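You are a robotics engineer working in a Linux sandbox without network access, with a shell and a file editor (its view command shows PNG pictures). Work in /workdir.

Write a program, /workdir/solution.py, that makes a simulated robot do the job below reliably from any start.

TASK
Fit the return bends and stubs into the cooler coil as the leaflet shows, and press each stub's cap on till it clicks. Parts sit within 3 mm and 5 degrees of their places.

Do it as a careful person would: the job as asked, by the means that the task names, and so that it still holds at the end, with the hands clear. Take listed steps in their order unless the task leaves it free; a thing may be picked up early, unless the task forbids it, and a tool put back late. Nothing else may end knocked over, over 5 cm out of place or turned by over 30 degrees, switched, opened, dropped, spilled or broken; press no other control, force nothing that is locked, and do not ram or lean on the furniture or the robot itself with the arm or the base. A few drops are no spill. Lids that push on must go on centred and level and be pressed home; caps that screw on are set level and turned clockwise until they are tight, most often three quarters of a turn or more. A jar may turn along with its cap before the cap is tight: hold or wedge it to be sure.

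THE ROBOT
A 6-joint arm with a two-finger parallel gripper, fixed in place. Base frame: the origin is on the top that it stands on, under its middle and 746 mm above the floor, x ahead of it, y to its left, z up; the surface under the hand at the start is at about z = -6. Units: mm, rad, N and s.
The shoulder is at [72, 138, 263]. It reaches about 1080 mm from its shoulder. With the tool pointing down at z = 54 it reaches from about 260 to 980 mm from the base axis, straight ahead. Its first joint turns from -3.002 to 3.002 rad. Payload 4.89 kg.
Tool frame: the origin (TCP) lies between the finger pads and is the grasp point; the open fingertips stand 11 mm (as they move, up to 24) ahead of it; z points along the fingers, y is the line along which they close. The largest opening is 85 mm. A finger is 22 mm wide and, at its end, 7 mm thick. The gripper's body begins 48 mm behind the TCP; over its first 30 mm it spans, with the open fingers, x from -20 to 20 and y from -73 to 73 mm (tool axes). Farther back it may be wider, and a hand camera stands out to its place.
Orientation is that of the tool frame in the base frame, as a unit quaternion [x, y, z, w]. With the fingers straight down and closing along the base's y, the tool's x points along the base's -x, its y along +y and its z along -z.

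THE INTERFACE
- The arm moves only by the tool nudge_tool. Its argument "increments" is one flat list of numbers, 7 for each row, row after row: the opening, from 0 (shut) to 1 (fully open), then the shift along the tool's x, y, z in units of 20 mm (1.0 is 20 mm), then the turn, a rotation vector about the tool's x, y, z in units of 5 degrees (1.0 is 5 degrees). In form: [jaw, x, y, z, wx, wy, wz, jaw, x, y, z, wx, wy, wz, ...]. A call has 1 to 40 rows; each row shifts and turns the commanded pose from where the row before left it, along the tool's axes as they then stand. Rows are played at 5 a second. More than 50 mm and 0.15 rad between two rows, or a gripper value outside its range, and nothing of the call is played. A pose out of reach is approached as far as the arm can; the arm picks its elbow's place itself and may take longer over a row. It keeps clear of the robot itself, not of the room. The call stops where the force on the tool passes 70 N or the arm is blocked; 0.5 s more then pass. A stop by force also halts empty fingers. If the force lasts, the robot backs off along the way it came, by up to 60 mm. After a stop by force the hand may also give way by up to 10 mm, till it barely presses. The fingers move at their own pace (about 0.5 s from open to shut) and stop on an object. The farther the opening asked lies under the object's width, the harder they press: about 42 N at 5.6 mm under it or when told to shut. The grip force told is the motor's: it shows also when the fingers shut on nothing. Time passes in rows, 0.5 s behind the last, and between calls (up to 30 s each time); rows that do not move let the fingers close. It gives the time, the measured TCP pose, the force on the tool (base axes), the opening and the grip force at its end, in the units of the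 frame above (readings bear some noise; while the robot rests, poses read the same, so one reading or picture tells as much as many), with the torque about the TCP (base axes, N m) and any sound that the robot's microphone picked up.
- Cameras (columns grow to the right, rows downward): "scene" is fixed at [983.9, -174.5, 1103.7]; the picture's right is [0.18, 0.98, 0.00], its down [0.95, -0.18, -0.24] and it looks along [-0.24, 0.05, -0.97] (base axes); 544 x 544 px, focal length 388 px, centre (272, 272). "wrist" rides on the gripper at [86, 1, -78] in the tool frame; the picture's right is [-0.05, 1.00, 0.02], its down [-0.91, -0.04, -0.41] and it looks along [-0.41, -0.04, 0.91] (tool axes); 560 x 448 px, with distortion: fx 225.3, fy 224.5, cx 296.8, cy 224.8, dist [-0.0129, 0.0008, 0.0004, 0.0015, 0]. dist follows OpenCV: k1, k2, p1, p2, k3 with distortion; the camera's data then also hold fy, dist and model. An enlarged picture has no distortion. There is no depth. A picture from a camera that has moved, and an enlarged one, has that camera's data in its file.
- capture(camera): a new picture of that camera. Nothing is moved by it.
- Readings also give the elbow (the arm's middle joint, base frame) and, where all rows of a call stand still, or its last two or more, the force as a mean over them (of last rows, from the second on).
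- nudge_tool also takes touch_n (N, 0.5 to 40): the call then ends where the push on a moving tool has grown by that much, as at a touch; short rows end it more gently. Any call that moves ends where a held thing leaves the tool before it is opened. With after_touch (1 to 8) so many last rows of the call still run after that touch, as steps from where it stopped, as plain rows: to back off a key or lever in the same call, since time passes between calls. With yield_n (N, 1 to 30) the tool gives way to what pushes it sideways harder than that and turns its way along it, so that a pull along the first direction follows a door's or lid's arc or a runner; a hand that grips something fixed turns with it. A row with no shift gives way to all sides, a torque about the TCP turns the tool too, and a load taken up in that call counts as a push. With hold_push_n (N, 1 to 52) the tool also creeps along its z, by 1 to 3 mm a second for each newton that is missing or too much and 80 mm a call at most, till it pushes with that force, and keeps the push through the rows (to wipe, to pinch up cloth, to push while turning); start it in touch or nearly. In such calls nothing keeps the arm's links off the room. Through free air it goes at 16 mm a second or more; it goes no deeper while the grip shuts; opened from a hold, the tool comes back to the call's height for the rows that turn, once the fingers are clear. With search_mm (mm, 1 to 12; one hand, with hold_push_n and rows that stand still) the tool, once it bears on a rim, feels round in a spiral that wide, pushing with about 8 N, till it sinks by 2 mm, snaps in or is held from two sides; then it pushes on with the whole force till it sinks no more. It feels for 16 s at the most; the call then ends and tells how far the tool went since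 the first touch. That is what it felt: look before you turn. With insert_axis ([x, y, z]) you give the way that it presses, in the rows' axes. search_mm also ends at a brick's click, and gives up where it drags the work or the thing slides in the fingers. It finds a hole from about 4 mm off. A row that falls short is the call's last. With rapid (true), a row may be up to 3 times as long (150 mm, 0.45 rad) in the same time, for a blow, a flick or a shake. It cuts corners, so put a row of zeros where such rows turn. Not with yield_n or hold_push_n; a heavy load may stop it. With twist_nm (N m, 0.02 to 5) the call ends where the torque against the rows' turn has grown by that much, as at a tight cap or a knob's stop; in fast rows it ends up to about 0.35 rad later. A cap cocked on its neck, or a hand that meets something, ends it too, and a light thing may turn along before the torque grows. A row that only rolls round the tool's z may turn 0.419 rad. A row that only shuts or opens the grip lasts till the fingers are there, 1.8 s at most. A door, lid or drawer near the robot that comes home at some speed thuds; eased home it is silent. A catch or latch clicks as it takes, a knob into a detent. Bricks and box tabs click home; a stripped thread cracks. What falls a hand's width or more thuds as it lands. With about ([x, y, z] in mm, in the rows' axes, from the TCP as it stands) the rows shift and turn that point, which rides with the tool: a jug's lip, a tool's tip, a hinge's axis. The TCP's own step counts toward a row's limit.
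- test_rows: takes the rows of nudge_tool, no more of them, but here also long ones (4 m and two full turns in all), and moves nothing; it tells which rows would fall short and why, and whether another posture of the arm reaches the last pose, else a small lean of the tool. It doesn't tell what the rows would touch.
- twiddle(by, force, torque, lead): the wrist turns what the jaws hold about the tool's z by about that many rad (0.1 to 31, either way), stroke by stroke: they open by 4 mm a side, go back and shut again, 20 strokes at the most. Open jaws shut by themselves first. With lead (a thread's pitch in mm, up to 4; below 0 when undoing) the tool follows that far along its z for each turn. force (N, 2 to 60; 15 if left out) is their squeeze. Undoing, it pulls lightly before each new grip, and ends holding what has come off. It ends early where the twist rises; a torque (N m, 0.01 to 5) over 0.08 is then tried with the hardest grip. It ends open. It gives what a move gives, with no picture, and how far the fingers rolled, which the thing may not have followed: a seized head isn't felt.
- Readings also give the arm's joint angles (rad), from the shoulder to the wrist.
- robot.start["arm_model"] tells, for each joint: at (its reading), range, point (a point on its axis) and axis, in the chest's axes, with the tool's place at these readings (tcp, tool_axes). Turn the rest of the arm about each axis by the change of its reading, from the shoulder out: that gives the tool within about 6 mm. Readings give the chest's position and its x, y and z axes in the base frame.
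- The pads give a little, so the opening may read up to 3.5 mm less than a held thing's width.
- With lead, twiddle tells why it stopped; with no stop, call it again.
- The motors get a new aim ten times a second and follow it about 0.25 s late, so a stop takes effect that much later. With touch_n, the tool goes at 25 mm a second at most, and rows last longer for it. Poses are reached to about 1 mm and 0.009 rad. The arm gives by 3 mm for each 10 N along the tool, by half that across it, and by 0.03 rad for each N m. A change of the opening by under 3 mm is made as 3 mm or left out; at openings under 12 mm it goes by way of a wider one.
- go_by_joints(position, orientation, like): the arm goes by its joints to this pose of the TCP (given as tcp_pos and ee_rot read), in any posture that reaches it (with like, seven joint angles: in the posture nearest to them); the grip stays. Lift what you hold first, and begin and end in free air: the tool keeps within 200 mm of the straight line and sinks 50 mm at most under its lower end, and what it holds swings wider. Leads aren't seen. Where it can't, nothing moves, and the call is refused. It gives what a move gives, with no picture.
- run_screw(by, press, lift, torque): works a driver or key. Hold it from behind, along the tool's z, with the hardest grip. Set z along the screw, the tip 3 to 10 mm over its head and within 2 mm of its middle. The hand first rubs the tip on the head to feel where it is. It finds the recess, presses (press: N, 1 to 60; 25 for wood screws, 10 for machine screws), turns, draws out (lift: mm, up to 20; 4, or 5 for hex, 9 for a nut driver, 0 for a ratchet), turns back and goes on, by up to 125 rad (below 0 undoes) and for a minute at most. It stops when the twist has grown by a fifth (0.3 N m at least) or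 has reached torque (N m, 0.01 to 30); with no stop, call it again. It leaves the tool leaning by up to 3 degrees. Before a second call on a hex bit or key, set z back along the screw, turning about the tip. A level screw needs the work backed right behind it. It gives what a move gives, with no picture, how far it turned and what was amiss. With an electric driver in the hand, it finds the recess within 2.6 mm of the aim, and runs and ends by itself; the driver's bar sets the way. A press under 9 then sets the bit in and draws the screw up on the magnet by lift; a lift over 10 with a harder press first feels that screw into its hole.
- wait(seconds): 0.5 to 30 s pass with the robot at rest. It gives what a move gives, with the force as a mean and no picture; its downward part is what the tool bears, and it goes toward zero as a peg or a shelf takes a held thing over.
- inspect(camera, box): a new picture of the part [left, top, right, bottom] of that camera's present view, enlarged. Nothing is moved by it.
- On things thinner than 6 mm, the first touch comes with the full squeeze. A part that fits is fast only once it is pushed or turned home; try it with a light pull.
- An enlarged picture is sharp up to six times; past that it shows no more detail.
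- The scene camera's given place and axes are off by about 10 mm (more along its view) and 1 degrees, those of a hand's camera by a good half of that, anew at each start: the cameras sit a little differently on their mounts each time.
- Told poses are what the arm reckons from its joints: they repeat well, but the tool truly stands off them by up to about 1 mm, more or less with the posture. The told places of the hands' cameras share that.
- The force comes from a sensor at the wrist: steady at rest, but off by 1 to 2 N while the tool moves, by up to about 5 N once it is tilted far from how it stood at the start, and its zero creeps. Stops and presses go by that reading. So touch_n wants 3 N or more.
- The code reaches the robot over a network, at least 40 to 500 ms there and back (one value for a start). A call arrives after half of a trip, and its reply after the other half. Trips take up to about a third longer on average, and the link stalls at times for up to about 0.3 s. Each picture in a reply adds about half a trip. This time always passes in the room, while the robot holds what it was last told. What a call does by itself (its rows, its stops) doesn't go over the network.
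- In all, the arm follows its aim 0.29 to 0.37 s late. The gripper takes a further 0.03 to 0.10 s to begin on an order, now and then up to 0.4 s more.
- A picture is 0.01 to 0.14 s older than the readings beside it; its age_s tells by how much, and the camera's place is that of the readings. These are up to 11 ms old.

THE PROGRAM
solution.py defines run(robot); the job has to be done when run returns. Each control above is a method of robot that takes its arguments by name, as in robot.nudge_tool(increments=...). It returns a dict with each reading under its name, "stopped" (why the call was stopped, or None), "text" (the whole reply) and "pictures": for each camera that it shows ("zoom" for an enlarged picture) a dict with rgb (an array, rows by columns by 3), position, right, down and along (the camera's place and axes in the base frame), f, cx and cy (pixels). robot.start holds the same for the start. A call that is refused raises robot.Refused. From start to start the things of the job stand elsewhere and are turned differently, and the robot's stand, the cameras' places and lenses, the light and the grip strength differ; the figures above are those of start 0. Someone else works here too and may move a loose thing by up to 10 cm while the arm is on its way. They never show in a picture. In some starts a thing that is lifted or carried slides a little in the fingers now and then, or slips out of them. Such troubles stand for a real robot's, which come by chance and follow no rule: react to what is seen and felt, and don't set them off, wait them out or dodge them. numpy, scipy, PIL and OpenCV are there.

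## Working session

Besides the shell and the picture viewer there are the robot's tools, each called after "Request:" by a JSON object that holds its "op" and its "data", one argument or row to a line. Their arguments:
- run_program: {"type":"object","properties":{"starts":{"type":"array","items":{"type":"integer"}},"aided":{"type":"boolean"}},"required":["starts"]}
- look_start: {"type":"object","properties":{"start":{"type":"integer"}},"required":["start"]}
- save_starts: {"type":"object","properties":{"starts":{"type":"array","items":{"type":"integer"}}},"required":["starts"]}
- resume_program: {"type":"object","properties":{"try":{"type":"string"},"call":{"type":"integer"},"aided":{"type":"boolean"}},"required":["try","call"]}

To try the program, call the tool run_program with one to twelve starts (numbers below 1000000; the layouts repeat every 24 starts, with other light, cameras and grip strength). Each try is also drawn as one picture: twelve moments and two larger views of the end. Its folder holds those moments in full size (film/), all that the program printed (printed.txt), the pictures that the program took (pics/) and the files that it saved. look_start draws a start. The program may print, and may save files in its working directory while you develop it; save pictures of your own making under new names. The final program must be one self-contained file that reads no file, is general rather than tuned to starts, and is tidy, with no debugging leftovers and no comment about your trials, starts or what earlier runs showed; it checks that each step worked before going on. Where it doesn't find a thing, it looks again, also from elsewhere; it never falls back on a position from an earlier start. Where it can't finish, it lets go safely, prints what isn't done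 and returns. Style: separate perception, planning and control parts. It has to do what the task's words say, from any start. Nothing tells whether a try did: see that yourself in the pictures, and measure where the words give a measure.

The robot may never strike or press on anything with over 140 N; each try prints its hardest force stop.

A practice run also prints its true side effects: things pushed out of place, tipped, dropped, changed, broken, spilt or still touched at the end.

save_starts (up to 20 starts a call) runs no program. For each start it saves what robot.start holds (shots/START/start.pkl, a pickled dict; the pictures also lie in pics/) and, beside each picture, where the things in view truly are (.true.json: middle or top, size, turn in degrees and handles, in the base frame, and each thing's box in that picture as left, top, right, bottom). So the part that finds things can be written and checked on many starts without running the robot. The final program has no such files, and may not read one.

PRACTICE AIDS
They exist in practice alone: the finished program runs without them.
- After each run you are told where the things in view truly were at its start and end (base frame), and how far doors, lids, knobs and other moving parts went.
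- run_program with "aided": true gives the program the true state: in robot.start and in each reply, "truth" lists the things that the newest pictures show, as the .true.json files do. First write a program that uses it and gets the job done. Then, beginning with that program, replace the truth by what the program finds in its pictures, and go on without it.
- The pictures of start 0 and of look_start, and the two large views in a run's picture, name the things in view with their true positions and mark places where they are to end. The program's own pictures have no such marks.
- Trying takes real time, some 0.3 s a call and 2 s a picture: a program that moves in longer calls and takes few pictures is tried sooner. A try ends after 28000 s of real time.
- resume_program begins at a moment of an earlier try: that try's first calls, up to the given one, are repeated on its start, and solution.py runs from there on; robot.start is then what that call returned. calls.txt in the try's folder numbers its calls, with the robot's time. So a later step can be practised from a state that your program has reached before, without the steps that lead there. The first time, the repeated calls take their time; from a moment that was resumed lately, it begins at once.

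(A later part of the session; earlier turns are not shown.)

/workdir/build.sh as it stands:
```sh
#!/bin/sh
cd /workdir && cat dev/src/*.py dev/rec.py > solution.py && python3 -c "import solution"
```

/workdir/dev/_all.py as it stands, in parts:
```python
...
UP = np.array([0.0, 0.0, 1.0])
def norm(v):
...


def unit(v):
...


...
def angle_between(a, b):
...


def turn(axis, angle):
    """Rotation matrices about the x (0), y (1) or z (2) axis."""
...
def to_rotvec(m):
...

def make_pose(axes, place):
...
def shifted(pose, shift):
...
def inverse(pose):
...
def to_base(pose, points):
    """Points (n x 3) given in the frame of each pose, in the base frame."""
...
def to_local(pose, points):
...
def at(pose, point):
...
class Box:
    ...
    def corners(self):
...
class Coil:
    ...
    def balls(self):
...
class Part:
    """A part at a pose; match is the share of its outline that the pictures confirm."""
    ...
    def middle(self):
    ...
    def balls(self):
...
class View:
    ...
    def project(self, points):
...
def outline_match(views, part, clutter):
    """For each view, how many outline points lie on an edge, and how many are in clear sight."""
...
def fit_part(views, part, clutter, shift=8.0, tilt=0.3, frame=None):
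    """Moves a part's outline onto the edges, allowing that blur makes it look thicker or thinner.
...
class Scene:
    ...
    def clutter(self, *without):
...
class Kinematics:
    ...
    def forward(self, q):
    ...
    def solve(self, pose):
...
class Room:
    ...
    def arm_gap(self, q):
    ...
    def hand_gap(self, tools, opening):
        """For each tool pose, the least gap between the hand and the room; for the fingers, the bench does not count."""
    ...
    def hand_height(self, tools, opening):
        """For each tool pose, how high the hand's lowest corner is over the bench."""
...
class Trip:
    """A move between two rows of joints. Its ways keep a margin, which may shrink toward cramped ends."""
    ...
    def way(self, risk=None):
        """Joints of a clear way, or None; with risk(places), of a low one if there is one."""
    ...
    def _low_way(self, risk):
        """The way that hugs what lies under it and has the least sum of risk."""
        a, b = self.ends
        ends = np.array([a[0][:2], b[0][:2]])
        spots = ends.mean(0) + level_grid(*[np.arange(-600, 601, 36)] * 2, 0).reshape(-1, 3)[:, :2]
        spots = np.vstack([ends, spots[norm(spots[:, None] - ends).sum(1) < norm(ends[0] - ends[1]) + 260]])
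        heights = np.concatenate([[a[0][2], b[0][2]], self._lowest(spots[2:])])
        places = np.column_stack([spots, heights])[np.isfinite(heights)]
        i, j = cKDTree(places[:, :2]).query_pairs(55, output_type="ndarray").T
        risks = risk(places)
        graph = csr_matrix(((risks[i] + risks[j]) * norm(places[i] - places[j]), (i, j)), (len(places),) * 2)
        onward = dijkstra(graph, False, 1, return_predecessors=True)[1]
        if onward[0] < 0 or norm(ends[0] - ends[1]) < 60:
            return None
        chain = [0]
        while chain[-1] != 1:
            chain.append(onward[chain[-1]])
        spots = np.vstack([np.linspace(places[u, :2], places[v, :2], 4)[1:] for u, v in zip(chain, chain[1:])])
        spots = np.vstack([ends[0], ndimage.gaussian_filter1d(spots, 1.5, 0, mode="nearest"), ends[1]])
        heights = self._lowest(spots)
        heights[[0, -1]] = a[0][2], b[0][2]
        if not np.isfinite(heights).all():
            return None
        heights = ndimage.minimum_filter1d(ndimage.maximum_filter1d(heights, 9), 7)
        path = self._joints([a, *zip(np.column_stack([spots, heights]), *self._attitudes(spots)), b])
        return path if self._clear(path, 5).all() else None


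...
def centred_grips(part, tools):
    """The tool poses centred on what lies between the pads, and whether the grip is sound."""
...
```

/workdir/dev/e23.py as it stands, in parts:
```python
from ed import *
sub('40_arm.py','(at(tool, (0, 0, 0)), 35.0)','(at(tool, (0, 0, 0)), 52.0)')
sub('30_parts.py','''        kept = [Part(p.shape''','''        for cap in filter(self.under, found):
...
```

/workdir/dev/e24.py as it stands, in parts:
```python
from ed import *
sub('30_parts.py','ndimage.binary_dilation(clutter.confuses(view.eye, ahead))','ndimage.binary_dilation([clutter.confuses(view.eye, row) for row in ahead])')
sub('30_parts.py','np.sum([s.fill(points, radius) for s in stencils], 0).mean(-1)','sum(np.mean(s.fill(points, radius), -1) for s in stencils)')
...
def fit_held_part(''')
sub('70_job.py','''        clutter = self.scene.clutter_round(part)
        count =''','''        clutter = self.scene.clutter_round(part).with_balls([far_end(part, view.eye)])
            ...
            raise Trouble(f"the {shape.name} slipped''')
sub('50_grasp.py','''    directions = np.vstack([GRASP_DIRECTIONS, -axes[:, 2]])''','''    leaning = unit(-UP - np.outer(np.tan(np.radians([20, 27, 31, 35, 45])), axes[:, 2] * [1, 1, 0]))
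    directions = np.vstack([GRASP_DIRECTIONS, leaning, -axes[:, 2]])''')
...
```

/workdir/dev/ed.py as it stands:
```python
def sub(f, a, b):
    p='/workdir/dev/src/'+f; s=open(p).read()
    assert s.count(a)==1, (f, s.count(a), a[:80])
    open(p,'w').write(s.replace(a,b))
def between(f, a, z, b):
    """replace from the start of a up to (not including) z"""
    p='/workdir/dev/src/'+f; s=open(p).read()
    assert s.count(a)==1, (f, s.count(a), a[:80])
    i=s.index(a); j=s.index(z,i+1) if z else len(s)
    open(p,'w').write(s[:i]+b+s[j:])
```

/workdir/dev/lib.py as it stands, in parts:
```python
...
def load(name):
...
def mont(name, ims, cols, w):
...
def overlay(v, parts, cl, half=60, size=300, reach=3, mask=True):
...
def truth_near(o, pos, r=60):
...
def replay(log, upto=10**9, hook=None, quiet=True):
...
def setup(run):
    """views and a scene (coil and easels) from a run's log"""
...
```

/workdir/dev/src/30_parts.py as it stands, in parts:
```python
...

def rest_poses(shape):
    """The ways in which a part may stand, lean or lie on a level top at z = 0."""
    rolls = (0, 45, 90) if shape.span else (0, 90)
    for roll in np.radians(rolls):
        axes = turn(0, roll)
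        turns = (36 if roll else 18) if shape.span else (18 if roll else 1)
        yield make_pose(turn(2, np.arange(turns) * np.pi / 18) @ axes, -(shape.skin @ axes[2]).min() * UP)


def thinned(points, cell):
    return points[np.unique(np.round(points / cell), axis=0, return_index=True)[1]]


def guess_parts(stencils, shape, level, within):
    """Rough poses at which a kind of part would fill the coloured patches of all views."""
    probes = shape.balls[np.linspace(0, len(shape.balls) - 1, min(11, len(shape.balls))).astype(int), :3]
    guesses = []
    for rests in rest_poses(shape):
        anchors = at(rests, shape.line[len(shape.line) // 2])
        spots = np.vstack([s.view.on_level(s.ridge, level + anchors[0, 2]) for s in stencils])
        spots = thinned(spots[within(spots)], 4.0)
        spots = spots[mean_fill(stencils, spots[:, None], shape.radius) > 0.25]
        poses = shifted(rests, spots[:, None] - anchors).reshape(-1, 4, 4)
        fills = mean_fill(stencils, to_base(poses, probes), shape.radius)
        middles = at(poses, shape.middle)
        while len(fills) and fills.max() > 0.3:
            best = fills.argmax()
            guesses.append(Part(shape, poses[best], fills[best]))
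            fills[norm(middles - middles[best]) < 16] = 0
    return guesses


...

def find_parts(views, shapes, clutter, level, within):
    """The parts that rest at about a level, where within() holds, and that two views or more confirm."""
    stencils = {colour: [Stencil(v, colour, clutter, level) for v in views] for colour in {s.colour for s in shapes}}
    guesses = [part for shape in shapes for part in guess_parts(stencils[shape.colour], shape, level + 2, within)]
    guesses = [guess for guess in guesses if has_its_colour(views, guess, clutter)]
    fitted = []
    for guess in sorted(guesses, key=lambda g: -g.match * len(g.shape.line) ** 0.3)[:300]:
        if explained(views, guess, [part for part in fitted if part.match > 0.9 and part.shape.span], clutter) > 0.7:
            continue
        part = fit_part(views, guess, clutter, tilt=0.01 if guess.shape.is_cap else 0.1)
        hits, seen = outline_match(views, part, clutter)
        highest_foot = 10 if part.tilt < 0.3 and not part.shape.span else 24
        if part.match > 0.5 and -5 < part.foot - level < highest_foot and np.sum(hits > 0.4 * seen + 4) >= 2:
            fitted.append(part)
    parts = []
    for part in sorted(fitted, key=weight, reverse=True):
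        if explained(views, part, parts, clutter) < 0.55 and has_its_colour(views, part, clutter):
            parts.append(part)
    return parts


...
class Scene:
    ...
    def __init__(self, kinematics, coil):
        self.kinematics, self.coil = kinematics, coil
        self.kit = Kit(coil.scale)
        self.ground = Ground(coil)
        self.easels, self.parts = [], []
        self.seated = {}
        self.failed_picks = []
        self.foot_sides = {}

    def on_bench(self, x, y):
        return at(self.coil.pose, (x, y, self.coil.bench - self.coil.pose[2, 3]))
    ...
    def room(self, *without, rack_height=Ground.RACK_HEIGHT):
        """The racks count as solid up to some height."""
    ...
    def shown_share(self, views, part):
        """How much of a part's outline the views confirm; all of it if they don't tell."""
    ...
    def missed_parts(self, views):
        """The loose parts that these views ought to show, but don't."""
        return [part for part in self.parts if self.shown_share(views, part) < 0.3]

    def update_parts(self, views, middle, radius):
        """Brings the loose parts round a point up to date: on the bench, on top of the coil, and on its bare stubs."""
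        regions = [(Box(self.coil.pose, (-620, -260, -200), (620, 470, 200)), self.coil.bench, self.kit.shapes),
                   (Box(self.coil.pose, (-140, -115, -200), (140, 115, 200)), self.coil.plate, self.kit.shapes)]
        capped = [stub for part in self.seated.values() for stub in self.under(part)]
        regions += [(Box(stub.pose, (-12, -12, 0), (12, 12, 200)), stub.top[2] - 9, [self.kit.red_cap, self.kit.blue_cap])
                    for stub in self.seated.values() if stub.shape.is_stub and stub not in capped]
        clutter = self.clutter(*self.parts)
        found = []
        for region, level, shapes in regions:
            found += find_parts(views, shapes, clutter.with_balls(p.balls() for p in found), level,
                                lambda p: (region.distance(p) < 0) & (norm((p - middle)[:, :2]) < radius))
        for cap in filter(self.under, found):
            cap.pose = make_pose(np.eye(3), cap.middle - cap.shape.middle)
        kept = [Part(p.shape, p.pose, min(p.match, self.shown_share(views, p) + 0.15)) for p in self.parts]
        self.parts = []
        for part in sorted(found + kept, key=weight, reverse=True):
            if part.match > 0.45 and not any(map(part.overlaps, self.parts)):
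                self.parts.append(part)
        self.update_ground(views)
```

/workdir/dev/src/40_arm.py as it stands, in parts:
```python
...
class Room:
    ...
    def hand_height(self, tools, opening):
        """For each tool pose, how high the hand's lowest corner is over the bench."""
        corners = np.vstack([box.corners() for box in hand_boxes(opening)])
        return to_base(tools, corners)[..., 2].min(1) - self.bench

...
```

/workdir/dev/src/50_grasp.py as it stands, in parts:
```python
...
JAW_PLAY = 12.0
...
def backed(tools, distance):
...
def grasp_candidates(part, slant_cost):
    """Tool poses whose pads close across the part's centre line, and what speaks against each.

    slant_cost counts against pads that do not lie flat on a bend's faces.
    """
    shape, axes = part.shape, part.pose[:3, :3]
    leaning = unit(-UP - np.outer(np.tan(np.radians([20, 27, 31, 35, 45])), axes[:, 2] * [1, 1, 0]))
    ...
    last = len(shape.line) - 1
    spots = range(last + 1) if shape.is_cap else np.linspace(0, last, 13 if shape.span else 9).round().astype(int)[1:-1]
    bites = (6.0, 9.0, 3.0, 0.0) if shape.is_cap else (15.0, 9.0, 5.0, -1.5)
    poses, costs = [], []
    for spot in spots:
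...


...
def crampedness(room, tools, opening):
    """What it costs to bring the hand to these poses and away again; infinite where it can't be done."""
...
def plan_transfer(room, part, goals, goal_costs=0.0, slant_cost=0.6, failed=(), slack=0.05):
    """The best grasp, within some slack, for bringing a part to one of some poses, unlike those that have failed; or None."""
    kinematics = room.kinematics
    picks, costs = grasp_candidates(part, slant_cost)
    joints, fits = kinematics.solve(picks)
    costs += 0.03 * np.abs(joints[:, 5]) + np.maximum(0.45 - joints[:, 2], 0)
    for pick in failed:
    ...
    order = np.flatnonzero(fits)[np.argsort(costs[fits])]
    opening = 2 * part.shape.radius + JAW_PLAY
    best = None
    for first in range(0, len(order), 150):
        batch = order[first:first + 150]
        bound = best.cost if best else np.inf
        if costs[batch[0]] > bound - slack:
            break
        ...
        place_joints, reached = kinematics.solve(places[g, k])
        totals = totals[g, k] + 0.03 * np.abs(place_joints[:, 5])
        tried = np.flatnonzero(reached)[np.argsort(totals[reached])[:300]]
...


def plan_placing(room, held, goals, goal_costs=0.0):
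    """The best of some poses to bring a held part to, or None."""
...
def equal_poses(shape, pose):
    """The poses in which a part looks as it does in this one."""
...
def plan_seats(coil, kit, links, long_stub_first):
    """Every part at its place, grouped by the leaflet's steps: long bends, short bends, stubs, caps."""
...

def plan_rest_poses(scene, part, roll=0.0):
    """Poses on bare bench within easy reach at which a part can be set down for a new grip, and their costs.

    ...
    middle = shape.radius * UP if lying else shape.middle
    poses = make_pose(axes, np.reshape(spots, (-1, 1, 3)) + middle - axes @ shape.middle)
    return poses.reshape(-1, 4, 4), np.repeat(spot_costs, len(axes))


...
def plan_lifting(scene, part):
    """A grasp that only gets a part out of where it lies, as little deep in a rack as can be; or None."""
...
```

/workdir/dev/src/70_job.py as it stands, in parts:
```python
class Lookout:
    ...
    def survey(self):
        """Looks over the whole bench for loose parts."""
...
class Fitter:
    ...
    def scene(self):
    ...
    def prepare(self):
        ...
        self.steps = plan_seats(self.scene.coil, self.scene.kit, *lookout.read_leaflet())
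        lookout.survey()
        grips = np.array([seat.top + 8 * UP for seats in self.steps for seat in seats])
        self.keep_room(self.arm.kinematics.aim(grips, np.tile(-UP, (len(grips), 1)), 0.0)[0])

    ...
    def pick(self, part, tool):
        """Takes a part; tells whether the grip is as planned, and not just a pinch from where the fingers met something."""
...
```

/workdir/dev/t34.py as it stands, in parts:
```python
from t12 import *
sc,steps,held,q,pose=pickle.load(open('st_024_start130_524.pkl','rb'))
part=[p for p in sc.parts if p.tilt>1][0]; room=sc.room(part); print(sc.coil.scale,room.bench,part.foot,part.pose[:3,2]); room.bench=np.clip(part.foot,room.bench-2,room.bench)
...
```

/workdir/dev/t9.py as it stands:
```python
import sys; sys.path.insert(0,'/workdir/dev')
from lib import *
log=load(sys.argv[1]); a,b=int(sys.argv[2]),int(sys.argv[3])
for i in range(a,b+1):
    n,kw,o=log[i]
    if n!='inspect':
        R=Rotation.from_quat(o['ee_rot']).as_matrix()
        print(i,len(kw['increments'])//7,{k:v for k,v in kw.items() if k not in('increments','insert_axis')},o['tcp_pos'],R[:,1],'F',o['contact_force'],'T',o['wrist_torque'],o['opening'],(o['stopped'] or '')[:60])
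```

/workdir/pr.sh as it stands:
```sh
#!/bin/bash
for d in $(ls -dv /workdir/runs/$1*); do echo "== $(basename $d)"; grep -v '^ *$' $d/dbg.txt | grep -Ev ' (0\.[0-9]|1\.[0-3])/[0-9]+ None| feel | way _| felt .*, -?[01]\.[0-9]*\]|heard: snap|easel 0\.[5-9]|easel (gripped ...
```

View /workdir/v/map.png

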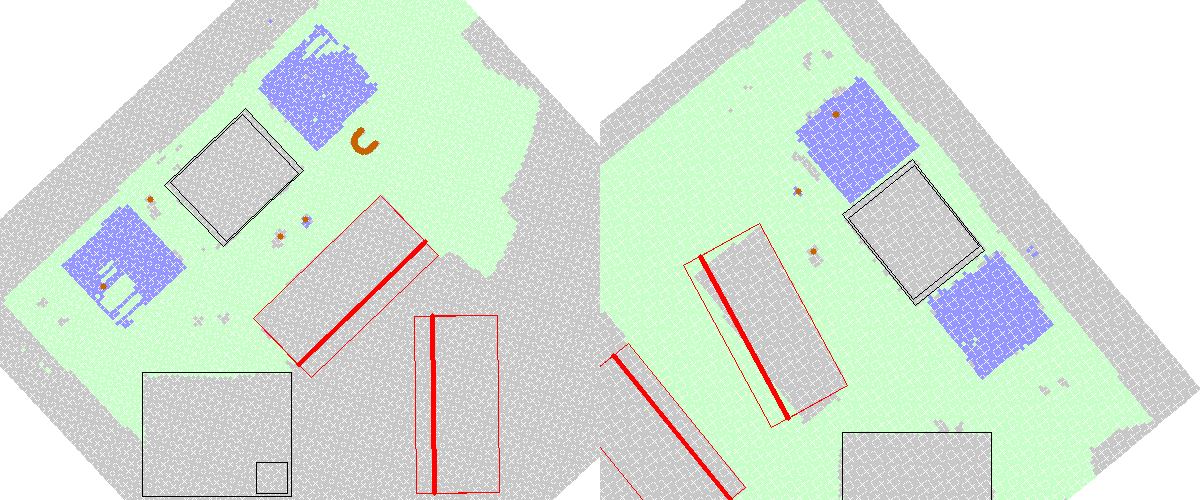

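```bash
cd /workdir/dev && cat > t35.py <<'E'
from lib import *
import _all as M
log,V,sc=setup('024_start130'); sc0=pickle.load(open('st_024_start130_524.pkl','rb'))[0]; sc.seated=sc0.seated
for k in (426,711,753):
    views=[V[i] for i in V if i<=k][-3:]; t=[t for v in views for t in v.truth if norm(np.subtract(t['centre'],[758,-295,18]))<15 and 'return' in t['name']][0]; print(t)
    sh=sc.kit.short_bend; p=Part(sh,make_pose(turn(2,np.radians(t['yaw'])),t['centre']-sh.middle)); cl=sc.clutter(); f=fit_part(views,p,cl); print(f.match,f.middle,np.degrees(f.tilt),f.foot-sc.coil.bench,outline_match(views,f,cl))
    if k==426: ims=[im for v in views for im in overlay(v,[f],cl,70,330,3,False)]
    if k==711: ims+=[im for v in views for im in overlay(v,[f],cl,70,330,3,False)]
mont('s1',ims,3,330)
E
OMP_NUM_THREADS=1 python t35.py
```

```text
{'name': 'short return bend', 'centre': [758.0, -295.0, 18.0], 'size': [62.0, 15.0, 51.0], 'yaw': -36.0, 'tilt': 140, 'foot_top_z': [-12.0, 49.0]}
0.43283582089552236 [ 761.52 -294.69   17.76] 10.26436728675278 -4.282307687674276 [[ 46  68  31]
 [121 103 105]]
{'name': 'short return bend', 'centre': [758.0, -295.0, 18.0], 'size': [62.0, 15.0, 51.0], 'yaw': -36.0, 'tilt': 140, 'foot_top_z': [-12.0, 49.0]}
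0.35843373493975905 [ 758.11 -293.53   20.08] 15.792140607277114 -1.187811090312909 [[ 29  36  54]
 [103 121 102]]
{'name': 'short return bend', 'centre': [758.0, -295.0, 18.0], 'size': [62.0, 15.0, 51.0], 'yaw': -36.0, 'tilt': 140, 'foot_top_z': [-12.0, 49.0]}
0.3434650455927052 [ 758.66 -294.91   18.11] 14.63638642944713 -1.2892916248568191 [[ 37  28  48]
 [122  99 102]]
```

View /workdir/v/s1.png

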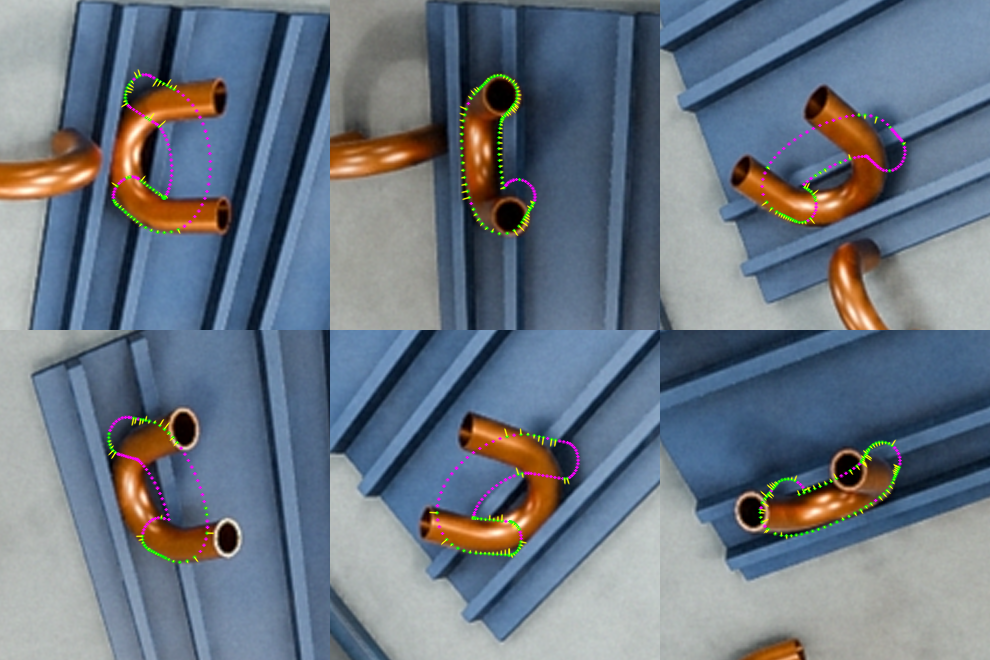

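```bash
cd /workdir/dev && cat > e25.py <<'E'
from ed import *
between('30_parts.py','def rest_poses(shape):','def thinned(','''def rest_poses(shape, tumbled):
    """The ways in which a part may stand, lean or lie on a level top at z = 0; one that has tumbled may be caught any way up."""
    attitudes = [(0, 0), (45, 0), (90, 0)] if shape.span or tumbled else [(0, 0), (90, 0)]
    if shape.span and tumbled:
        attitudes += [(45, 60), (45, 120), (90, 45), (90, 90), (90, 135), (135, 0), (135, 60), (135, 120), (180, 0)]
    for roll, spin in np.radians(attitudes):
        axes = turn(0, roll) @ turn(2, spin)
        turns = 36 if roll else 18 if shape.span else 1
        yield make_pose(turn(2, np.arange(turns) * np.pi / 18) @ axes, -(shape.skin @ axes[2]).min() * UP)


''')
sub('30_parts.py','def guess_parts(stencils, shape, level, within):','def guess_parts(stencils, shape, level, within, tumbled):')
sub('30_parts.py','in rest_poses(shape):','in rest_poses(shape, tumbled):')
sub('30_parts.py','def find_parts(views, shapes, clutter, level, within):','def find_parts(views, shapes, clutter, level, within, tumbled):')
sub('30_parts.py','shape, level + 2, within)]','shape, level + 2, within, tumbled)]')
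sub('30_parts.py','** 0.3)[:300]:','** 0.3)[:800]:')
sub('30_parts.py','''(norm((p - middle)[:, :2]) < radius))''','''(norm((p - middle)[:, :2]) < radius), self.disturbed)''')
sub('30_parts.py','''        self.foot_sides = {}
''','''        self.foot_sides = {}
        self.disturbed = False
''')
sub('30_parts.py','''for part in self.parts if self.shown_share(views, part) < 0.3]''','''for part in self.parts if part.match > 0.6 and self.shown_share(views, part) < 0.3]''')
sub('70_job.py','''        lookout.survey()
        grips''','''        lookout.survey()
        self.scene.disturbed = True
        grips''')
sub('50_grasp.py','''    picks, costs = grasp_candidates(part, slant_cost)
    joints, fits = kinematics.solve(picks)
    costs += 0.03 * np.abs(joints[:, 5])''','''    opening = 2 * part.shape.radius + JAW_PLAY
    picks, costs = grasp_candidates(part, slant_cost)
    too_deep = np.maximum(1.9 - room.hand_height(picks, opening), 0) / np.maximum(-picks[:, 2, 2], 0.1)
    picks, costs = backed(picks, too_deep[:, None])[too_deep < 6], (costs + 0.03 * too_deep)[too_deep < 6]
    joints, fits = kinematics.solve(picks)
    costs += 0.03 * np.abs(joints[:, 5])''')
sub('50_grasp.py','''    opening = 2 * part.shape.radius + JAW_PLAY
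    best = None
''','''    best = None
''')
sub('50_grasp.py','''    poses = make_pose(axes, np.reshape(spots, (-1, 1, 3)) + middle - axes @ shape.middle)
    return poses.reshape(-1, 4, 4), np.repeat(spot_costs, len(axes))
''','''    poses = make_pose(axes, np.reshape(spots, (-1, 1, 3)) + middle - axes @ shape.middle).reshape(-1, 4, 4)
    return poses, np.repeat(spot_costs, len(axes)) + (uprighting_costs(scene.room(part), shape, poses) if lying else 0)
''')
sub('50_grasp.py','def plan_rest_poses(','''def uprighting_costs(room, shape, poses):
    """How cramped the leaning grasp would be that stands a part up from each of some lying poses."""
    z = unit(-UP - 0.7 * poses[:, :3, 2] * [1, 1, 0])
    y = unit(np.cross(z, UP))
    places = at(poses, shape.middle) - 27 * z
    tools = [make_pose(np.stack([side * np.cross(y, z), side * y, z], -1), places) for side in (1, -1)]
    return np.minimum(np.min([crampedness(room, one, 2 * shape.radius + JAW_PLAY) for one in tools], 0), 3)


def plan_rest_poses(''')
sub('40_arm.py','norm(ends[0] - ends[1]) + 260]','norm(ends[0] - ends[1]) + 480]')
E
python e25.py
cat > t36.py <<'E'
from t12 import *
import _all; _all.DBG=lambda *a:0
sc,steps,held,q,pose=pickle.load(open('st_024_start130_524.pkl','rb'))
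part=[p for p in sc.parts if p.tilt>1][0]; p0=part.pose.copy(); m=part.middle
for a in range(0,360,45):
    part.pose=make_pose(turn(2,np.radians(a)),m)@shifted(p0,-m); out=[]; t=time.time()
    for k in range(3):
        st=plan_transfer(sc.room(part),part,*plan_rest_poses(sc,part,0))
        if st: out.append('up %.1f/%d'%(st.cost,np.degrees(angle_between(st.pick[:3,2],-UP)))); break
        pl=plan_lifting(sc,part); h=Part(part.shape,inverse(pl.pick)@part.pose); part.pose=plan_placing(sc.room(part),h,*plan_rest_poses(sc,part,np.pi/2)); out.append(part.middle.astype(int))
    print(a,out,round(time.time()-t,1))
sc,steps,held,q,pose=pickle.load(open('st_024_start136_601.pkl','rb'))
goal=plan_placing(sc.room(),held,equal_poses(held.shape,steps[2][0].pose)); t=time.time()
path=Trip(sc.room(),q,sc.kinematics.solve(shifted(goal@inverse(held.pose),30*UP))[0],15,held.balls()).way(functools.partial(fall_risk,sc))
print(time.time()-t,to_local(sc.coil.pose,sc.kinematics.forward(path)[::len(path)//12,:3,3]).astype(int).tolist())
E
OMP_NUM_THREADS=1 python t36.py
cat > t37.py <<'E'
from lib import *
import time
log,V,sc=setup('024_start130'); sc0=pickle.load(open('st_024_start130_524.pkl','rb'))[0]; sc.seated=sc0.seated; sc.disturbed=True
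for k in (426,711,753):
    views=[V[i] for i in V if i<=k][-3:]; t=time.time(); sc.parts=[]
    sc.update_parts(views,np.array([740,-290,0]),220); print(round(time.time()-t),[(p.shape.name,p.middle.astype(int).tolist(),int(np.degrees(p.tilt)),round(float(p.match),2)) for p in sc.parts])
E
OMP_NUM_THREADS=1 python t37.py
```

```text
0 ['up 5.5/30'] 0.8
45 [array([ 754, -478,    0]), array([ 767, -491,    0]), array([ 767, -491,    0])] 11.1
90 [array([ 767, -491,    0]), array([ 767, -491,    0]), array([ 767, -491,    0])] 10.5
135 ['up 5.6/30'] 0.9
180 [array([ 627, -314,    0]), 'up 3.8/35'] 4.0
225 ['up 4.9/30'] 0.9
270 [array([ 754, -478,    0]), array([ 767, -491,    0]), array([ 767, -491,    0])] 11.6
315 [array([ 767, -491,    0]), array([ 767, -491,    0]), array([ 767, -491,    0])] 12.1
0.31203293800354004 [[125, -111, -1], [177, -69, 9], [175, 9, 16], [190, 73, 16], [160, 128, -1], [112, 164, -1], [36, 166, -1], [-47, 156, -1], [-129, 145, -1], [-178, 107, 9], [-187, 38, 16], [-163, -26, 27], [-121, -58, 83]]
9 [('short bend', [717, -339, 20], 5, 0.91), ('short bend', [658, -393, 0], 89, 0.95), ('short bend', [758, -295, 18], 137, 0.8), ('blue cap', [524, -251, 0], 0, 0.95)]
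5 [('short bend', [627, -314, 0], 90, 0.98), ('short bend', [757, -295, 17], 140, 0.84)]
5 [('short bend', [627, -314, 0], 90, 0.98), ('short bend', [757, -295, 18], 140, 0.82)]
```

```bash
cd /workdir/dev && cat > t38.py <<'E'
from t12 import *
import _all; _all.DBG=lambda *a:0
sc,steps,held,q,pose=pickle.load(open('st_024_start130_524.pkl','rb'))
part=[p for p in sc.parts if p.tilt>1][0]; p0=part.pose.copy(); m=part.middle
part.pose=make_pose(turn(2,np.radians(90)),m)@shifted(p0,-m)
P,C=plan_rest_poses(sc,part,np.pi/2); print(C.reshape(7,16,2)[:4,:,0].round(1))
pl=plan_lifting(sc,part); h=Part(part.shape,inverse(pl.pick)@part.pose); part.pose=plan_placing(sc.room(part),h,P,C); print(part.middle,part.pose[:3,2],uprighting_costs(sc.room(part),part.shape,part.pose[None]))
room=sc.room(part); op=2*part.shape.radius+JAW_PLAY
picks,costs=grasp_candidates(part,0.6); td=np.maximum(1.9 - room.hand_height(picks, op), 0) / np.maximum(-picks[:, 2, 2], 0.1); picks=backed(picks,td[:,None])[td<6]
rel=np.degrees(angle_between(picks[:,:3,2],-part.pose[:3,2])); k=rel<63.2; picks=picks[k]; rel=rel[k]
tools,sound=centred_grips(part,picks); j,fits=sc.kinematics.solve(tools)
c=[sound,room.hand_height(tools,op)>1.2,room.hand_gap(tools,op)>1.5,fits,room.arm_gap(j)>3,np.isfinite(crampedness(room,tools,op))]
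print(len(picks),np.cumprod(c,0).sum(1)); ok=np.all(c,0); print(np.unique(rel[np.all(c[:3],0)].round()), np.unique(rel[ok].round()))
goals,gc=plan_rest_poses(sc,part,0)
ih=inverse(tools[ok])@part.pose; P=(goals[:,None]@inverse(ih)).reshape(-1,4,4); j,fits=sc.kinematics.solve(P)
c=[room.hand_height(P,op)>1.2,room.hand_gap(P,op)>1.5,fits,room.arm_gap(j)>3,np.isfinite(crampedness(room,P,op))]
print(len(P),np.cumprod(c,0).sum(1), np.unique(np.tile(rel[ok],len(goals))[np.all(c,0)].round()))
E
OMP_NUM_THREADS=1 python t38.py
```

```text
[[3.5 3.5 0.5 0.5 0.5 1.2 3.5 3.5 3.5 3.5 3.5 3.5 3.5 3.5 3.5 3.5]
 [3.9 3.9 3.9 3.9 3.9 3.9 0.9 0.9 0.9 1.6 3.9 3.9 3.9 3.9 3.9 3.9]
 [3.9 3.9 3.9 3.9 3.9 3.9 3.9 3.9 3.9 3.9 3.9 3.9 3.9 3.9 3.9 3.9]
 [4.2 4.2 4.2 4.2 4.2 4.2 4.2 1.2 4.2 4.2 4.2 4.2 4.2 4.2 4.2 4.2]]
[ 767.14 -491.26   -0.25] [0. 1. 0.] [0.]
220 [28 28 23 23 23 23]
[45. 52. 55. 59. 63.] [45. 52. 55. 59. 63.]
2576 [112  67  35  16  12] [55.]
```

```bash
cd /workdir/dev && cat > e26.py <<'E'
from ed import *
sub('50_grasp.py','''    spots = range(last + 1) if shape.is_cap else np.linspace(0, last, 13 if shape.span else 9).round().astype(int)[1:-1]
''','''    count = 9 if shape.is_stub else 13 if part.tilt < 1 else last + 1
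    spots = range(last + 1) if shape.is_cap else np.linspace(0, last, count).round().astype(int)[1:-1]
''')
sub('50_grasp.py','(15.0, 9.0, 5.0, -1.5)','(15.0, 9.0, 5.0, 1.0, -1.5)')
sub('50_grasp.py','''        totals = totals[g, k] + 0.03''','''        reached &= room.hand_height(places[g, k], opening) > 1.2
        totals = totals[g, k] + 0.03''')
sub('40_arm.py','''        return to_base(tools, corners)[..., 2].min(1) - self.bench''','''        return (tools[:, 2, :3] @ corners.T).min(1) + tools[:, 2, 3] - self.bench''')
E
python e26.py; OMP_NUM_THREADS=1 python t38.py | tail -3;  OMP_NUM_THREADS=1 python t36.py | head -8
```

```text
1282 [296 296 258 258 252 252]
[38. 45. 52. 55. 59. 63.] [38. 45. 52. 55. 59. 63.]
28224 [3696 1953  817  312  234] [38. 55. 59. 63.]
0 ['up 5.3/30'] 3.2
45 [array([ 627, -314,    0]), 'up 4.4/52'] 21.8
90 [array([ 767, -491,    0]), 'up 4.0/30'] 22.5
135 ['up 5.6/30'] 4.4
180 [array([ 627, -314,    0]), 'up 3.7/35'] 18.6
225 ['up 4.3/30'] 4.5
270 ['up 4.2/30'] 4.6
315 ['up 4.2/30'] 4.7
```

```bash
cd /workdir && ./build.sh && for s in 122 129 131 132 135 137 140 143; do ./pr.sh 024_start$s 14; done | cut -c1-130; cd dev; (OMP_NUM_THREADS=1 timeout 550 python mock.py 3 8 10 11 13 14 15 2>&1 | cut -c1-200 & OMP_NUM_THREADS=1 timeout 550 python mock.py 16 18 20 21 23 2>&1 | cut -c1-200; wait)
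```

```text
== 024_start122
#59 shift easel 0 [465.63, -69.77, -7.33, 0.73, 393.05] (array([467.3 , -63.46,  -7.33,   1.01, 393.05]), True)
#153 survey [3, 6, 1, 1, 1, 1]long stub[ 969 -108   40] m0.68 t1
#161 plan long bend [1086, -51, 20] 1.9/30 1.5/38
#183 set down [813.74, 71.57, 20.54]
#315  felt [-1.47, 1.58, 2.6]
All parts are fitted.
== 024_start129
#59 shift easel 0 [477.42, -132.0, -2.67, -0.03, 415.78] (array([ 4.8443e+02, -1.1124e+02, -2.6700e+00, -1.7000e-01,  4.1578e+02])
#153 survey [3, 6, 1, 1, 1, 2]blue cap[ 904 -403   14] m0.50 t89
#205 rescan [904, -403, 14] [3, 6, 1, 1, 1, 2]blue cap[ 904 -403   14] m0.50 t89
#424  felt [0.28, 0.63, 3.42]
#519 examined long stub [878.12, -413.26, 48.45] 0.77 tilt 0.6 moved 3.39
#602 rescan [904, -403, 14] [3, 6, 1, 1, 1, 2]blue cap[ 904 -403   14] m0.47 t89
All parts are fitted.
== 024_start131
#59 shift easel 0 [345.2, 252.08, -3.21, 0.74, 396.43] (array([346.61, 280.32,  -3.21,   0.74, 396.43]), True)
#153 survey [3, 6, 1, 1, 1, 1]long stub[406 -62  45] m0.58 t0
#492 confirm: unseen
#521 examined long stub [407.4, -62.18, 45.16] 0.73 tilt 1.79 moved 2.27
All parts are fitted.
== 024_start132
#42 easel 0.32 [222.55, 501.65, 3.91]
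#45 easel 0.33 [222.47, 499.74, 3.92]
#48 easel 0.32 [207.11, 495.29, 3.85]
#123 survey [3, 6, 0, 2, 1, 1]short stub[966 -97  34] m0.69 t2
#189 plan long bend [1071, -32, 22] 1.9/30 1.5/38
#204 set down [803.03, -0.16, 23.64]
#345  felt [-0.43, 1.02, 3.47]
   #450 [] stopped in row 9: the held thing left the tool [337.2, -413.1, 74.4]
#461 rescan [337, -413, 74] [3, 6, 1, 1, 1, 1]short bend[ 315 -475    4] m0.87 t90 blue cap[ 645 -125    5] m0.53 t0
#473 examined short bend [315.74, -476.05, 4.5] 0.97 tilt 91.69 moved 1.01
#473 plan short bend [315, -476, 4] None 3.3/30
#475 confirm 0.05 125 [-1.71, 0.04, -0.77]
Looking again: the short bend is not where it was.
#486 rescan [315, -475, 4] [3, 6, 1, 1, 1, 1]short bend[ 260 -503    4] m0.91 t90 blue cap[ 645 -125    5] m0.53 t0
== 024_start135
#124 plan long bend [1107, 26, 17] 3.7/38 3.1/38
   #132 [] stopped in row 1: the arm was blocked (upper arm on something outside) [1074.6, 44.9, 58.1]
Looking again: the arm stopped (stopped in row 1: the arm was blocked (upper arm on something outside)).
#151 plan long bend [1076, -61, 17] 1.9/38 2.0/30
#223 plan long bend [1107, 26, 16] None None
#241 shift easel 0 [508.24, -83.76, -8.44, 0.83, 419.7] None
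#259 shift easel 0 [508.24, -83.76, -8.44, 0.83, 419.7] None
#259 clearing []
Looking again: the long bend is out of reach.
#277 plan long bend [1108, 26, 16] None None
#295 shift easel 0 [508.24, -83.76, -8.44, 0.83, 419.7] (array([ 5.2513e+02,  7.2280e+01, -8.4400e+00, -1.0000e-02,  4.1970e+02]),
#322 plan long bend [1107, 26, 17] 2.5/38 1.6/38
#342 set down [377.09, -599.52, 17.82]
#598 examined long stub [945.19, -1.23, 38.18] 0.75 tilt 1.15 moved 1.56
== 024_start137
#116 survey [3, 6, 1, 1, 1, 1]short bend[ 635 -307   15] m0.66 t1 short bend[ 758 -318   14] m0.65 t0 short bend[ 894 -193   20] m
#133 rescan [404, -46, 16] [3, 6, 1, 1, 1, 1]short bend[ 635 -307   15] m0.66 t1 short bend[ 758 -318   14] m0.65 t0 short bend[ 8
#357 examined short bend [709.95, 18.62, 93.38] 0.83 tilt 3.36 moved 3.43
#370 pressed [0.87, 0.09, -0.47] [-12.7, 1.5, 48.9] []
#379 examined short bend [707.56, 20.13, 89.7] 0.83 tilt 0.55 moved 4.92
#393 pressed [1.28, 0.52, 3.37] [-10.2, 3.1, 46.5] []
Looking again: the short bend does not sit right.
#405 rescan [758, -318, 14] [3, 6, 1, 1, 1, 1]long stub[394 221  38] m0.66 t0
#413 examined short bend [708.32, 17.82, 93.43] 0.9 tilt 6.2 moved 7.52
#430 examined short bend [707.9, 19.79, 92.87] 0.91 tilt 8.7 moved 3.19
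#463 examined short bend [710.26, 19.4, 92.78] 0.94 tilt 2.67 moved 3.39
#476 pressed [0.68, -0.26, -0.08] [-12.1, 2.0, 49.1] []
#489 examined short bend [709.08, 17.88, 93.62] 0.77 tilt 1.24 moved 2.08
#497 examined short bend [893.59, -194.38, 19.77] 0.87 tilt 0.81 moved 3.46
== 024_start140
#116 survey [3, 6, 1, 1, 1, 1]short stub[ 858 -160   29] m0.66 t3
#225 plan short bend [655, -390, 22] 1.6/15 1.5/15
#262 plan short bend [569, -204, 23] None None
#280 shift easel 0 [474.12, -75.72, -3.76, 0.81, 391.84] (array([ 5.0919e+02,  5.9950e+01, -3.7600e+00,  3.9000e-01,  3.9184e+02])
#307 plan short bend [569, -204, 22] 6.5/45 3.3/38
#322 set down [538.45, -100.87, 23.09]
#520 confirm 0.52 16 [-0.01, 0.01, -0.01]
#523 confirm: unseen
   #602 [] stopped in row 27: the held thing left the tool [567.7, -115.2, 45.3]
#628 confirm: unseen
#670 examined red cap [545.16, -91.98, 4.83] 0.94 tilt 178.56 moved 3.64
#670 plan red cap [545, -91, 4] None 1.3/59
#675 confirm 0.0 42 [0.0, 0.0, 0.0]
Looking again: the red cap is not where it was.
== 024_start143
#249 plan short bend [510, 355, 15] 1.3/7 1.3/15
#513 confirm: unseen
#516 confirm: unseen
   #599 [] stopped in row 13: the held thing left the tool [378.6, 280.0, 114.8]
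#622 examined red cap [290.42, 275.98, -1.32] 0.96 tilt 179.88 moved 2.95
#622 plan red cap [290, 275, -1] None None
#636 set down [496.24, -63.26, -1.54]
#650 examined red cap [495.48, -63.05, -1.48] 0.89 tilt 179.59 moved 0.81
#650 plan red cap [495, -63, -1] None 1.3/59
#668 set down [478.58, -64.79, 0.5]
#682 examined red cap [479.46, -64.82, 0.81] 0.95 tilt 90.1 moved 0.94
All parts are fitted.
== 16 w440 751s cpu46 plan long bend [1027  187   23] None None | SHIFT0 [-21.2  14.1  -0.3]g | plan short bend [ 194 -127   23] 2.7/52 1.5/45 | All parts are fitted.
== 18 w419 616s cpu31 All parts are fitted.
== 20 w392 731s cpu73 plan short bend [ 654 -390   22] 1.6/23 1.4/23 | plan short bend [ 567 -204   22] None None | SHIFT0 [ -4.  114.7  -0.7]g | plan short bend [ 567 -204   22] 4.4/45 2.3/52 | All p
== 21 w448 801s cpu45 plan long bend [689 -42  23] 1.7/15 1.4/15 | plan long bend [1080  103   23] None None | SHIFT0 [ 72.1 289.2  -0.3]g | plan long bend [1080  103   23] 1.9/30 1.0/30 | All parts a
== 23 w413 623s cpu26 All parts are fitted.
== 3 w436 790s cpu62 boxed in red cap | plan red cap [ 526 -310    1] None 0.5/7 | plan long bend [ 798 -401   19] 1.8/7 1.9/15 | plan short bend [ 741 -792   20] None None | SHIFT0 [ -39.9 -236.7    
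== 8 w413 723s cpu57 SHIFT1 [ 147.7 -102.9   -0. ]p | plan long bend [ 486 -735   25] 1.8/7 1.7/15 | plan short bend [-122 -624   25] 1.3/38 1.2/38 | plan short bend [ -14 -464   25] 2.0/30 1.0/30 | A
== 10 w423 658s cpu25 plan long bend [289 -28  18] 1.7/30 1.2/30 | All parts are fitted.
== 11 w396 693s cpu33 SHIFT0 [ 1.4 28.2 -0. ]g | All parts are fitted.
== 13 w451 655s cpu55 plan long bend [1067   -4   21] 3.4/30 2.9/30 | All parts are fitted.
== 14 w439 718s cpu40 SHIFT1 [128.6  95.3  -6.3]p | plan long bend [1050   18   21] 1.6/38 1.9/38 | All parts are fitted.
== 15 w424 645s cpu30 plan long bend [1107   29   17] 3.7/38 3.0/45 | plan long bend [1077  -58   16] 1.8/38 1.8/30 | All parts are fitted.
```

```bash
cd /workdir/dev && cat > t39.py <<'E'
from lib import *
import _all as M
run=sys.argv[1]; ks=[int(k) for k in sys.argv[2:]]; log=load(run); ims=[]
f0=M.fit_part
def hook(f,r):
    def fp(views,part,cl,*a,**k):
        o=f0(views,part,cl,*a,**k)
        if r.i in ks and len(views)>1:
            print(r.i,part.middle,o.middle,o.match,truth_near(log[r.i][2],part.middle,12),outline_match(views,part,cl).tolist(),outline_match(views,o,cl).tolist())
            ims.extend(im for v in views for im in overlay(v,[part],cl,45,400,4,False))
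        return o
    M.fit_part=fp
replay(log,max(ks),hook); mont('s1',ims,3,400)
E
git status >/dev/null 2>&1; cp src/40_arm.py /tmp/40.py; cp src/50_grasp.py /tmp/50.py; ls /workdir/runs/024_start137 | head
```

```text
calls.txt
dbg.txt
film
film.png
log.pkl
pics
printed.txt
solution.py
```

```bash
cd /workdir/dev && cat > t39.py <<'E'
from lib import *
log,V,sc=setup('024_start137'); steps=plan_seats(sc.coil,sc.kit,*pickle.load(open('scenes/17.pkl','rb'))['leaf']); ims=[]
seat=min(sum(steps,[]),key=lambda s:norm(s.middle-[710,19,95]))
for k in (357,379,463):
    ks=[i for i in V if i<=k][-6:][::2]; views=[V[i] for i in ks if norm(V[i].project(seat.middle)-272)<60]
    sc.seated={s:s for s in sum(steps,[]) if any(norm(t['centre']-s.middle)<5 for t in V[k].truth)}; cl=sc.clutter(seat)
    o=fit_part(views,seat,cl,tilt=0.03); print(ks,seat.middle,o.middle,o.match,truth_near(log[k][2],seat.middle,12),outline_match(views,seat,cl).tolist())
    ims+=[im for v in views[-2:] for im in overlay(v,[seat],cl,45,350,4,k==379)]
mont('s1',ims,4,350)
E
OMP_NUM_THREADS=1 python t39.py
```

```text
[335, 352, 356] [708.68  18.78  94.1 ] [709.85  19.3   91.73] 0.875 [('short return bend', [710, 19, 95], 137.0, 0)] [[56], [60]]
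[356, 374, 378] [708.68  18.78  94.1 ] [707.6   20.09  89.74] 0.8148148148148148 [('short return bend', [710, 19, 95], 137.0, 0)] [[38, 37], [44, 45]]
[441, 458, 462] [708.68  18.78  94.1 ] [710.26  19.4   92.76] 0.9416058394160584 [('short return bend', [711, 19, 95], 137.0, 0)] [[10, 59], [52, 60]]
```

View /workdir/v/s1.png

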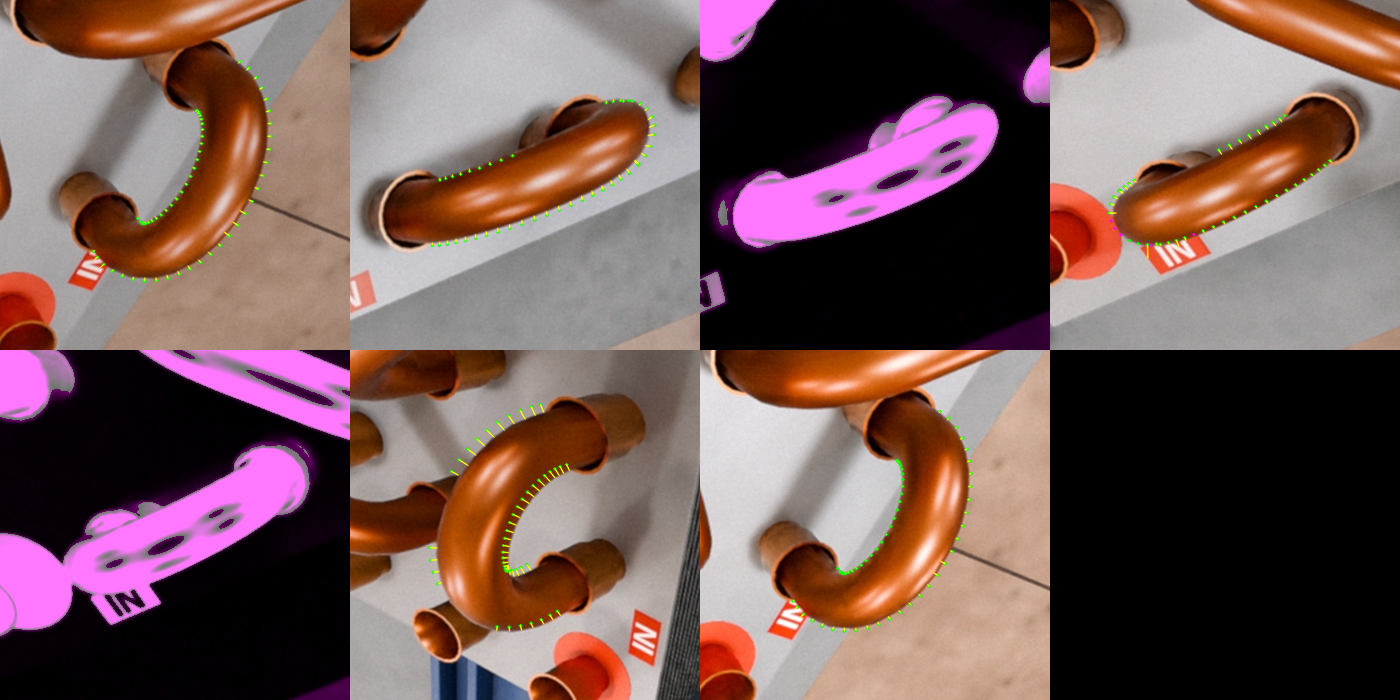

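```bash
cd /workdir && grep -h calibrated runs/024*/dbg.txt | cut -c1-140; cd dev; cat > t40.py <<'E'
from lib import *
for run in sys.argv[1:]:
    log=V=None; log,V,sc=setup(run); out=[]
    for k in list(V)[20:]:
        v=V[k]; pic=log[k][2]['pictures']['zoom']
        d=inverse(v.tool@inverse(V[list(V)[19]].tool)@V[list(V)[19]].told)@v.told
        out.append((k,pic.get('age_s',0),norm(d[:3,3]),1000*norm(to_rotvec(d[:3,:3]))))
    out=np.array(out); print(run,np.percentile(out[:,1:],[50,90,100],axis=0).T.tolist()); print(out[np.isin(out[:,0],[352,356,374,378,458,462])])
print(list(pic))
E
OMP_NUM_THREADS=1 python t40.py 024_start137; python t9.py 024_start137 455 462; sed -n '/^def fit_coil_and_mount/,/^def colour_cast/p' src/20_view.py
```

```text
#99 calibrated [686.85, -280.35, 86.68, 0.71, 49.88] [-2.73, 1.62, -6.27, -0.17, -0.35, 1.03] 0.17
#99 calibrated [511.24, -385.23, 93.62, 0.02, 49.34] [-2.92, -7.36, 9.91, 0.31, 0.73, 2.65] 0.19
#62 calibrated [623.45, -82.97, 80.97, 2.33, 46.52] [3.32, 1.05, -4.52, 0.47, 0.67, 1.39] 0.19
#99 calibrated [573.27, 108.94, 89.14, 0.84, 47.86] [-2.38, -3.84, -4.85, -2.35, 1.64, -0.38] 0.18
#69 calibrated [698.56, -290.43, 86.67, 0.68, 47.04] [4.02, -7.7, -0.08, -1.5, -0.47, 1.5] 0.17
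#62 calibrated [708.71, -202.56, 80.02, 0.75, 46.41] [1.45, 5.41, -6.82, 0.85, -0.06, -0.14] 0.34
#62 calibrated [635.96, -31.62, 89.55, 0.67, 48.73] [4.13, -3.49, -0.35, -0.34, -0.75, 0.57] 0.38
#62 calibrated [643.95, -16.75, 79.63, 2.39, 46.7] [-0.16, 1.24, 0.28, 1.19, 0.71, -0.07] 0.36
#62 calibrated [704.69, -231.24, 86.62, 0.78, 47.42] [8.43, 0.96, 2.88, -0.22, -1.48, -1.5] 0.16
#62 calibrated [372.58, 439.89, 80.06, 1.65, 46.84] [-2.12, 1.01, 5.81, -0.42, -1.53, 0.51] 0.25
024_start137 [[0.033, 0.046, 0.049], [0.41607703188893785, 0.5778014819120791, 0.7785689715519817], [3.390018377496035, 4.854992900099073, 6.076848841274628]]
[[352.     0.02   0.3    4.66]
 [356.     0.04   0.58   4.83]
 [374.     0.04   0.17   3.58]
 [378.     0.02   0.24   1.9 ]
 [458.     0.03   0.38   4.4 ]
 [462.     0.04   0.5    4.51]]
['position', 'right', 'down', 'along', 'f', 'cx', 'cy', 'age_s', 'rgb']
455 5 {} [705.4, 25.3, 163.9] [ 0.69  0.72 -0.02] F [0.9, -0.3, -0.2] T [0.03, 0.11, 0.0] 27.2 
456 5 {} [769.5, 125.2, 169.9] [ 0.41  0.82 -0.39] F [2.1, -1.9, 0.3] T [0.21, 0.26, -0.17] 27.2 
457 1 {} [769.4, 125.2, 169.9] [ 0.42  0.82 -0.38] F [2.4, -2.0, 0.3] T [0.23, 0.29, -0.18] 27.2 
460 8 {} [672.7, -74.4, 200.0] [0.37 0.92 0.12] F [-0.4, 0.5, 0.4] T [-0.09, -0.06, -0.01] 27.2 
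461 1 {} [672.8, -74.1, 200.0] [0.37 0.92 0.12] F [-0.3, 0.8, 0.0] T [-0.13, -0.07, -0.01] 27.2 
def fit_coil_and_mount(views, coil):
    """Fits the coil and the hand camera's mount to the rims in all views; gives both and the misfit."""
    values = np.concatenate([coil.values, views[0].mount.error])
    for reach, together in ((None, True), (8, True), (4, False), (1.5, False)):
        start = values.copy()
        rims = [find_rims(v.with_mount(Mount(values[5:])), Coil(*values[:5]), reach, together) if reach
                else find_rims_afresh(v, coil) for v in views]

        def errors(x):
            mount, guess = Mount(x[5:]), Coil(*x[:5])
            return np.concatenate([rim_errors(v.with_mount(mount), guess, r) for v, r in zip(views, rims)])

        def with_prior(x):
            trust = 10.0 if together else 1.0
            return np.concatenate([errors(x), trust * x[5:] * np.repeat([0.03, 0.1], 3), 0.01 * (x - start)[:5]])

        values = least_squares(with_prior, values, loss="soft_l1", f_scale=1.0 if together else 0.25).x
    seen = sum(r[1].sum() for r in rims)
    misfit = np.percentile(np.abs(errors(values)), 80) if seen > 10 * len(views) else np.inf
    return Coil(*values[:5]), values[5:], misfit


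def colour_cast(view, coil):
```

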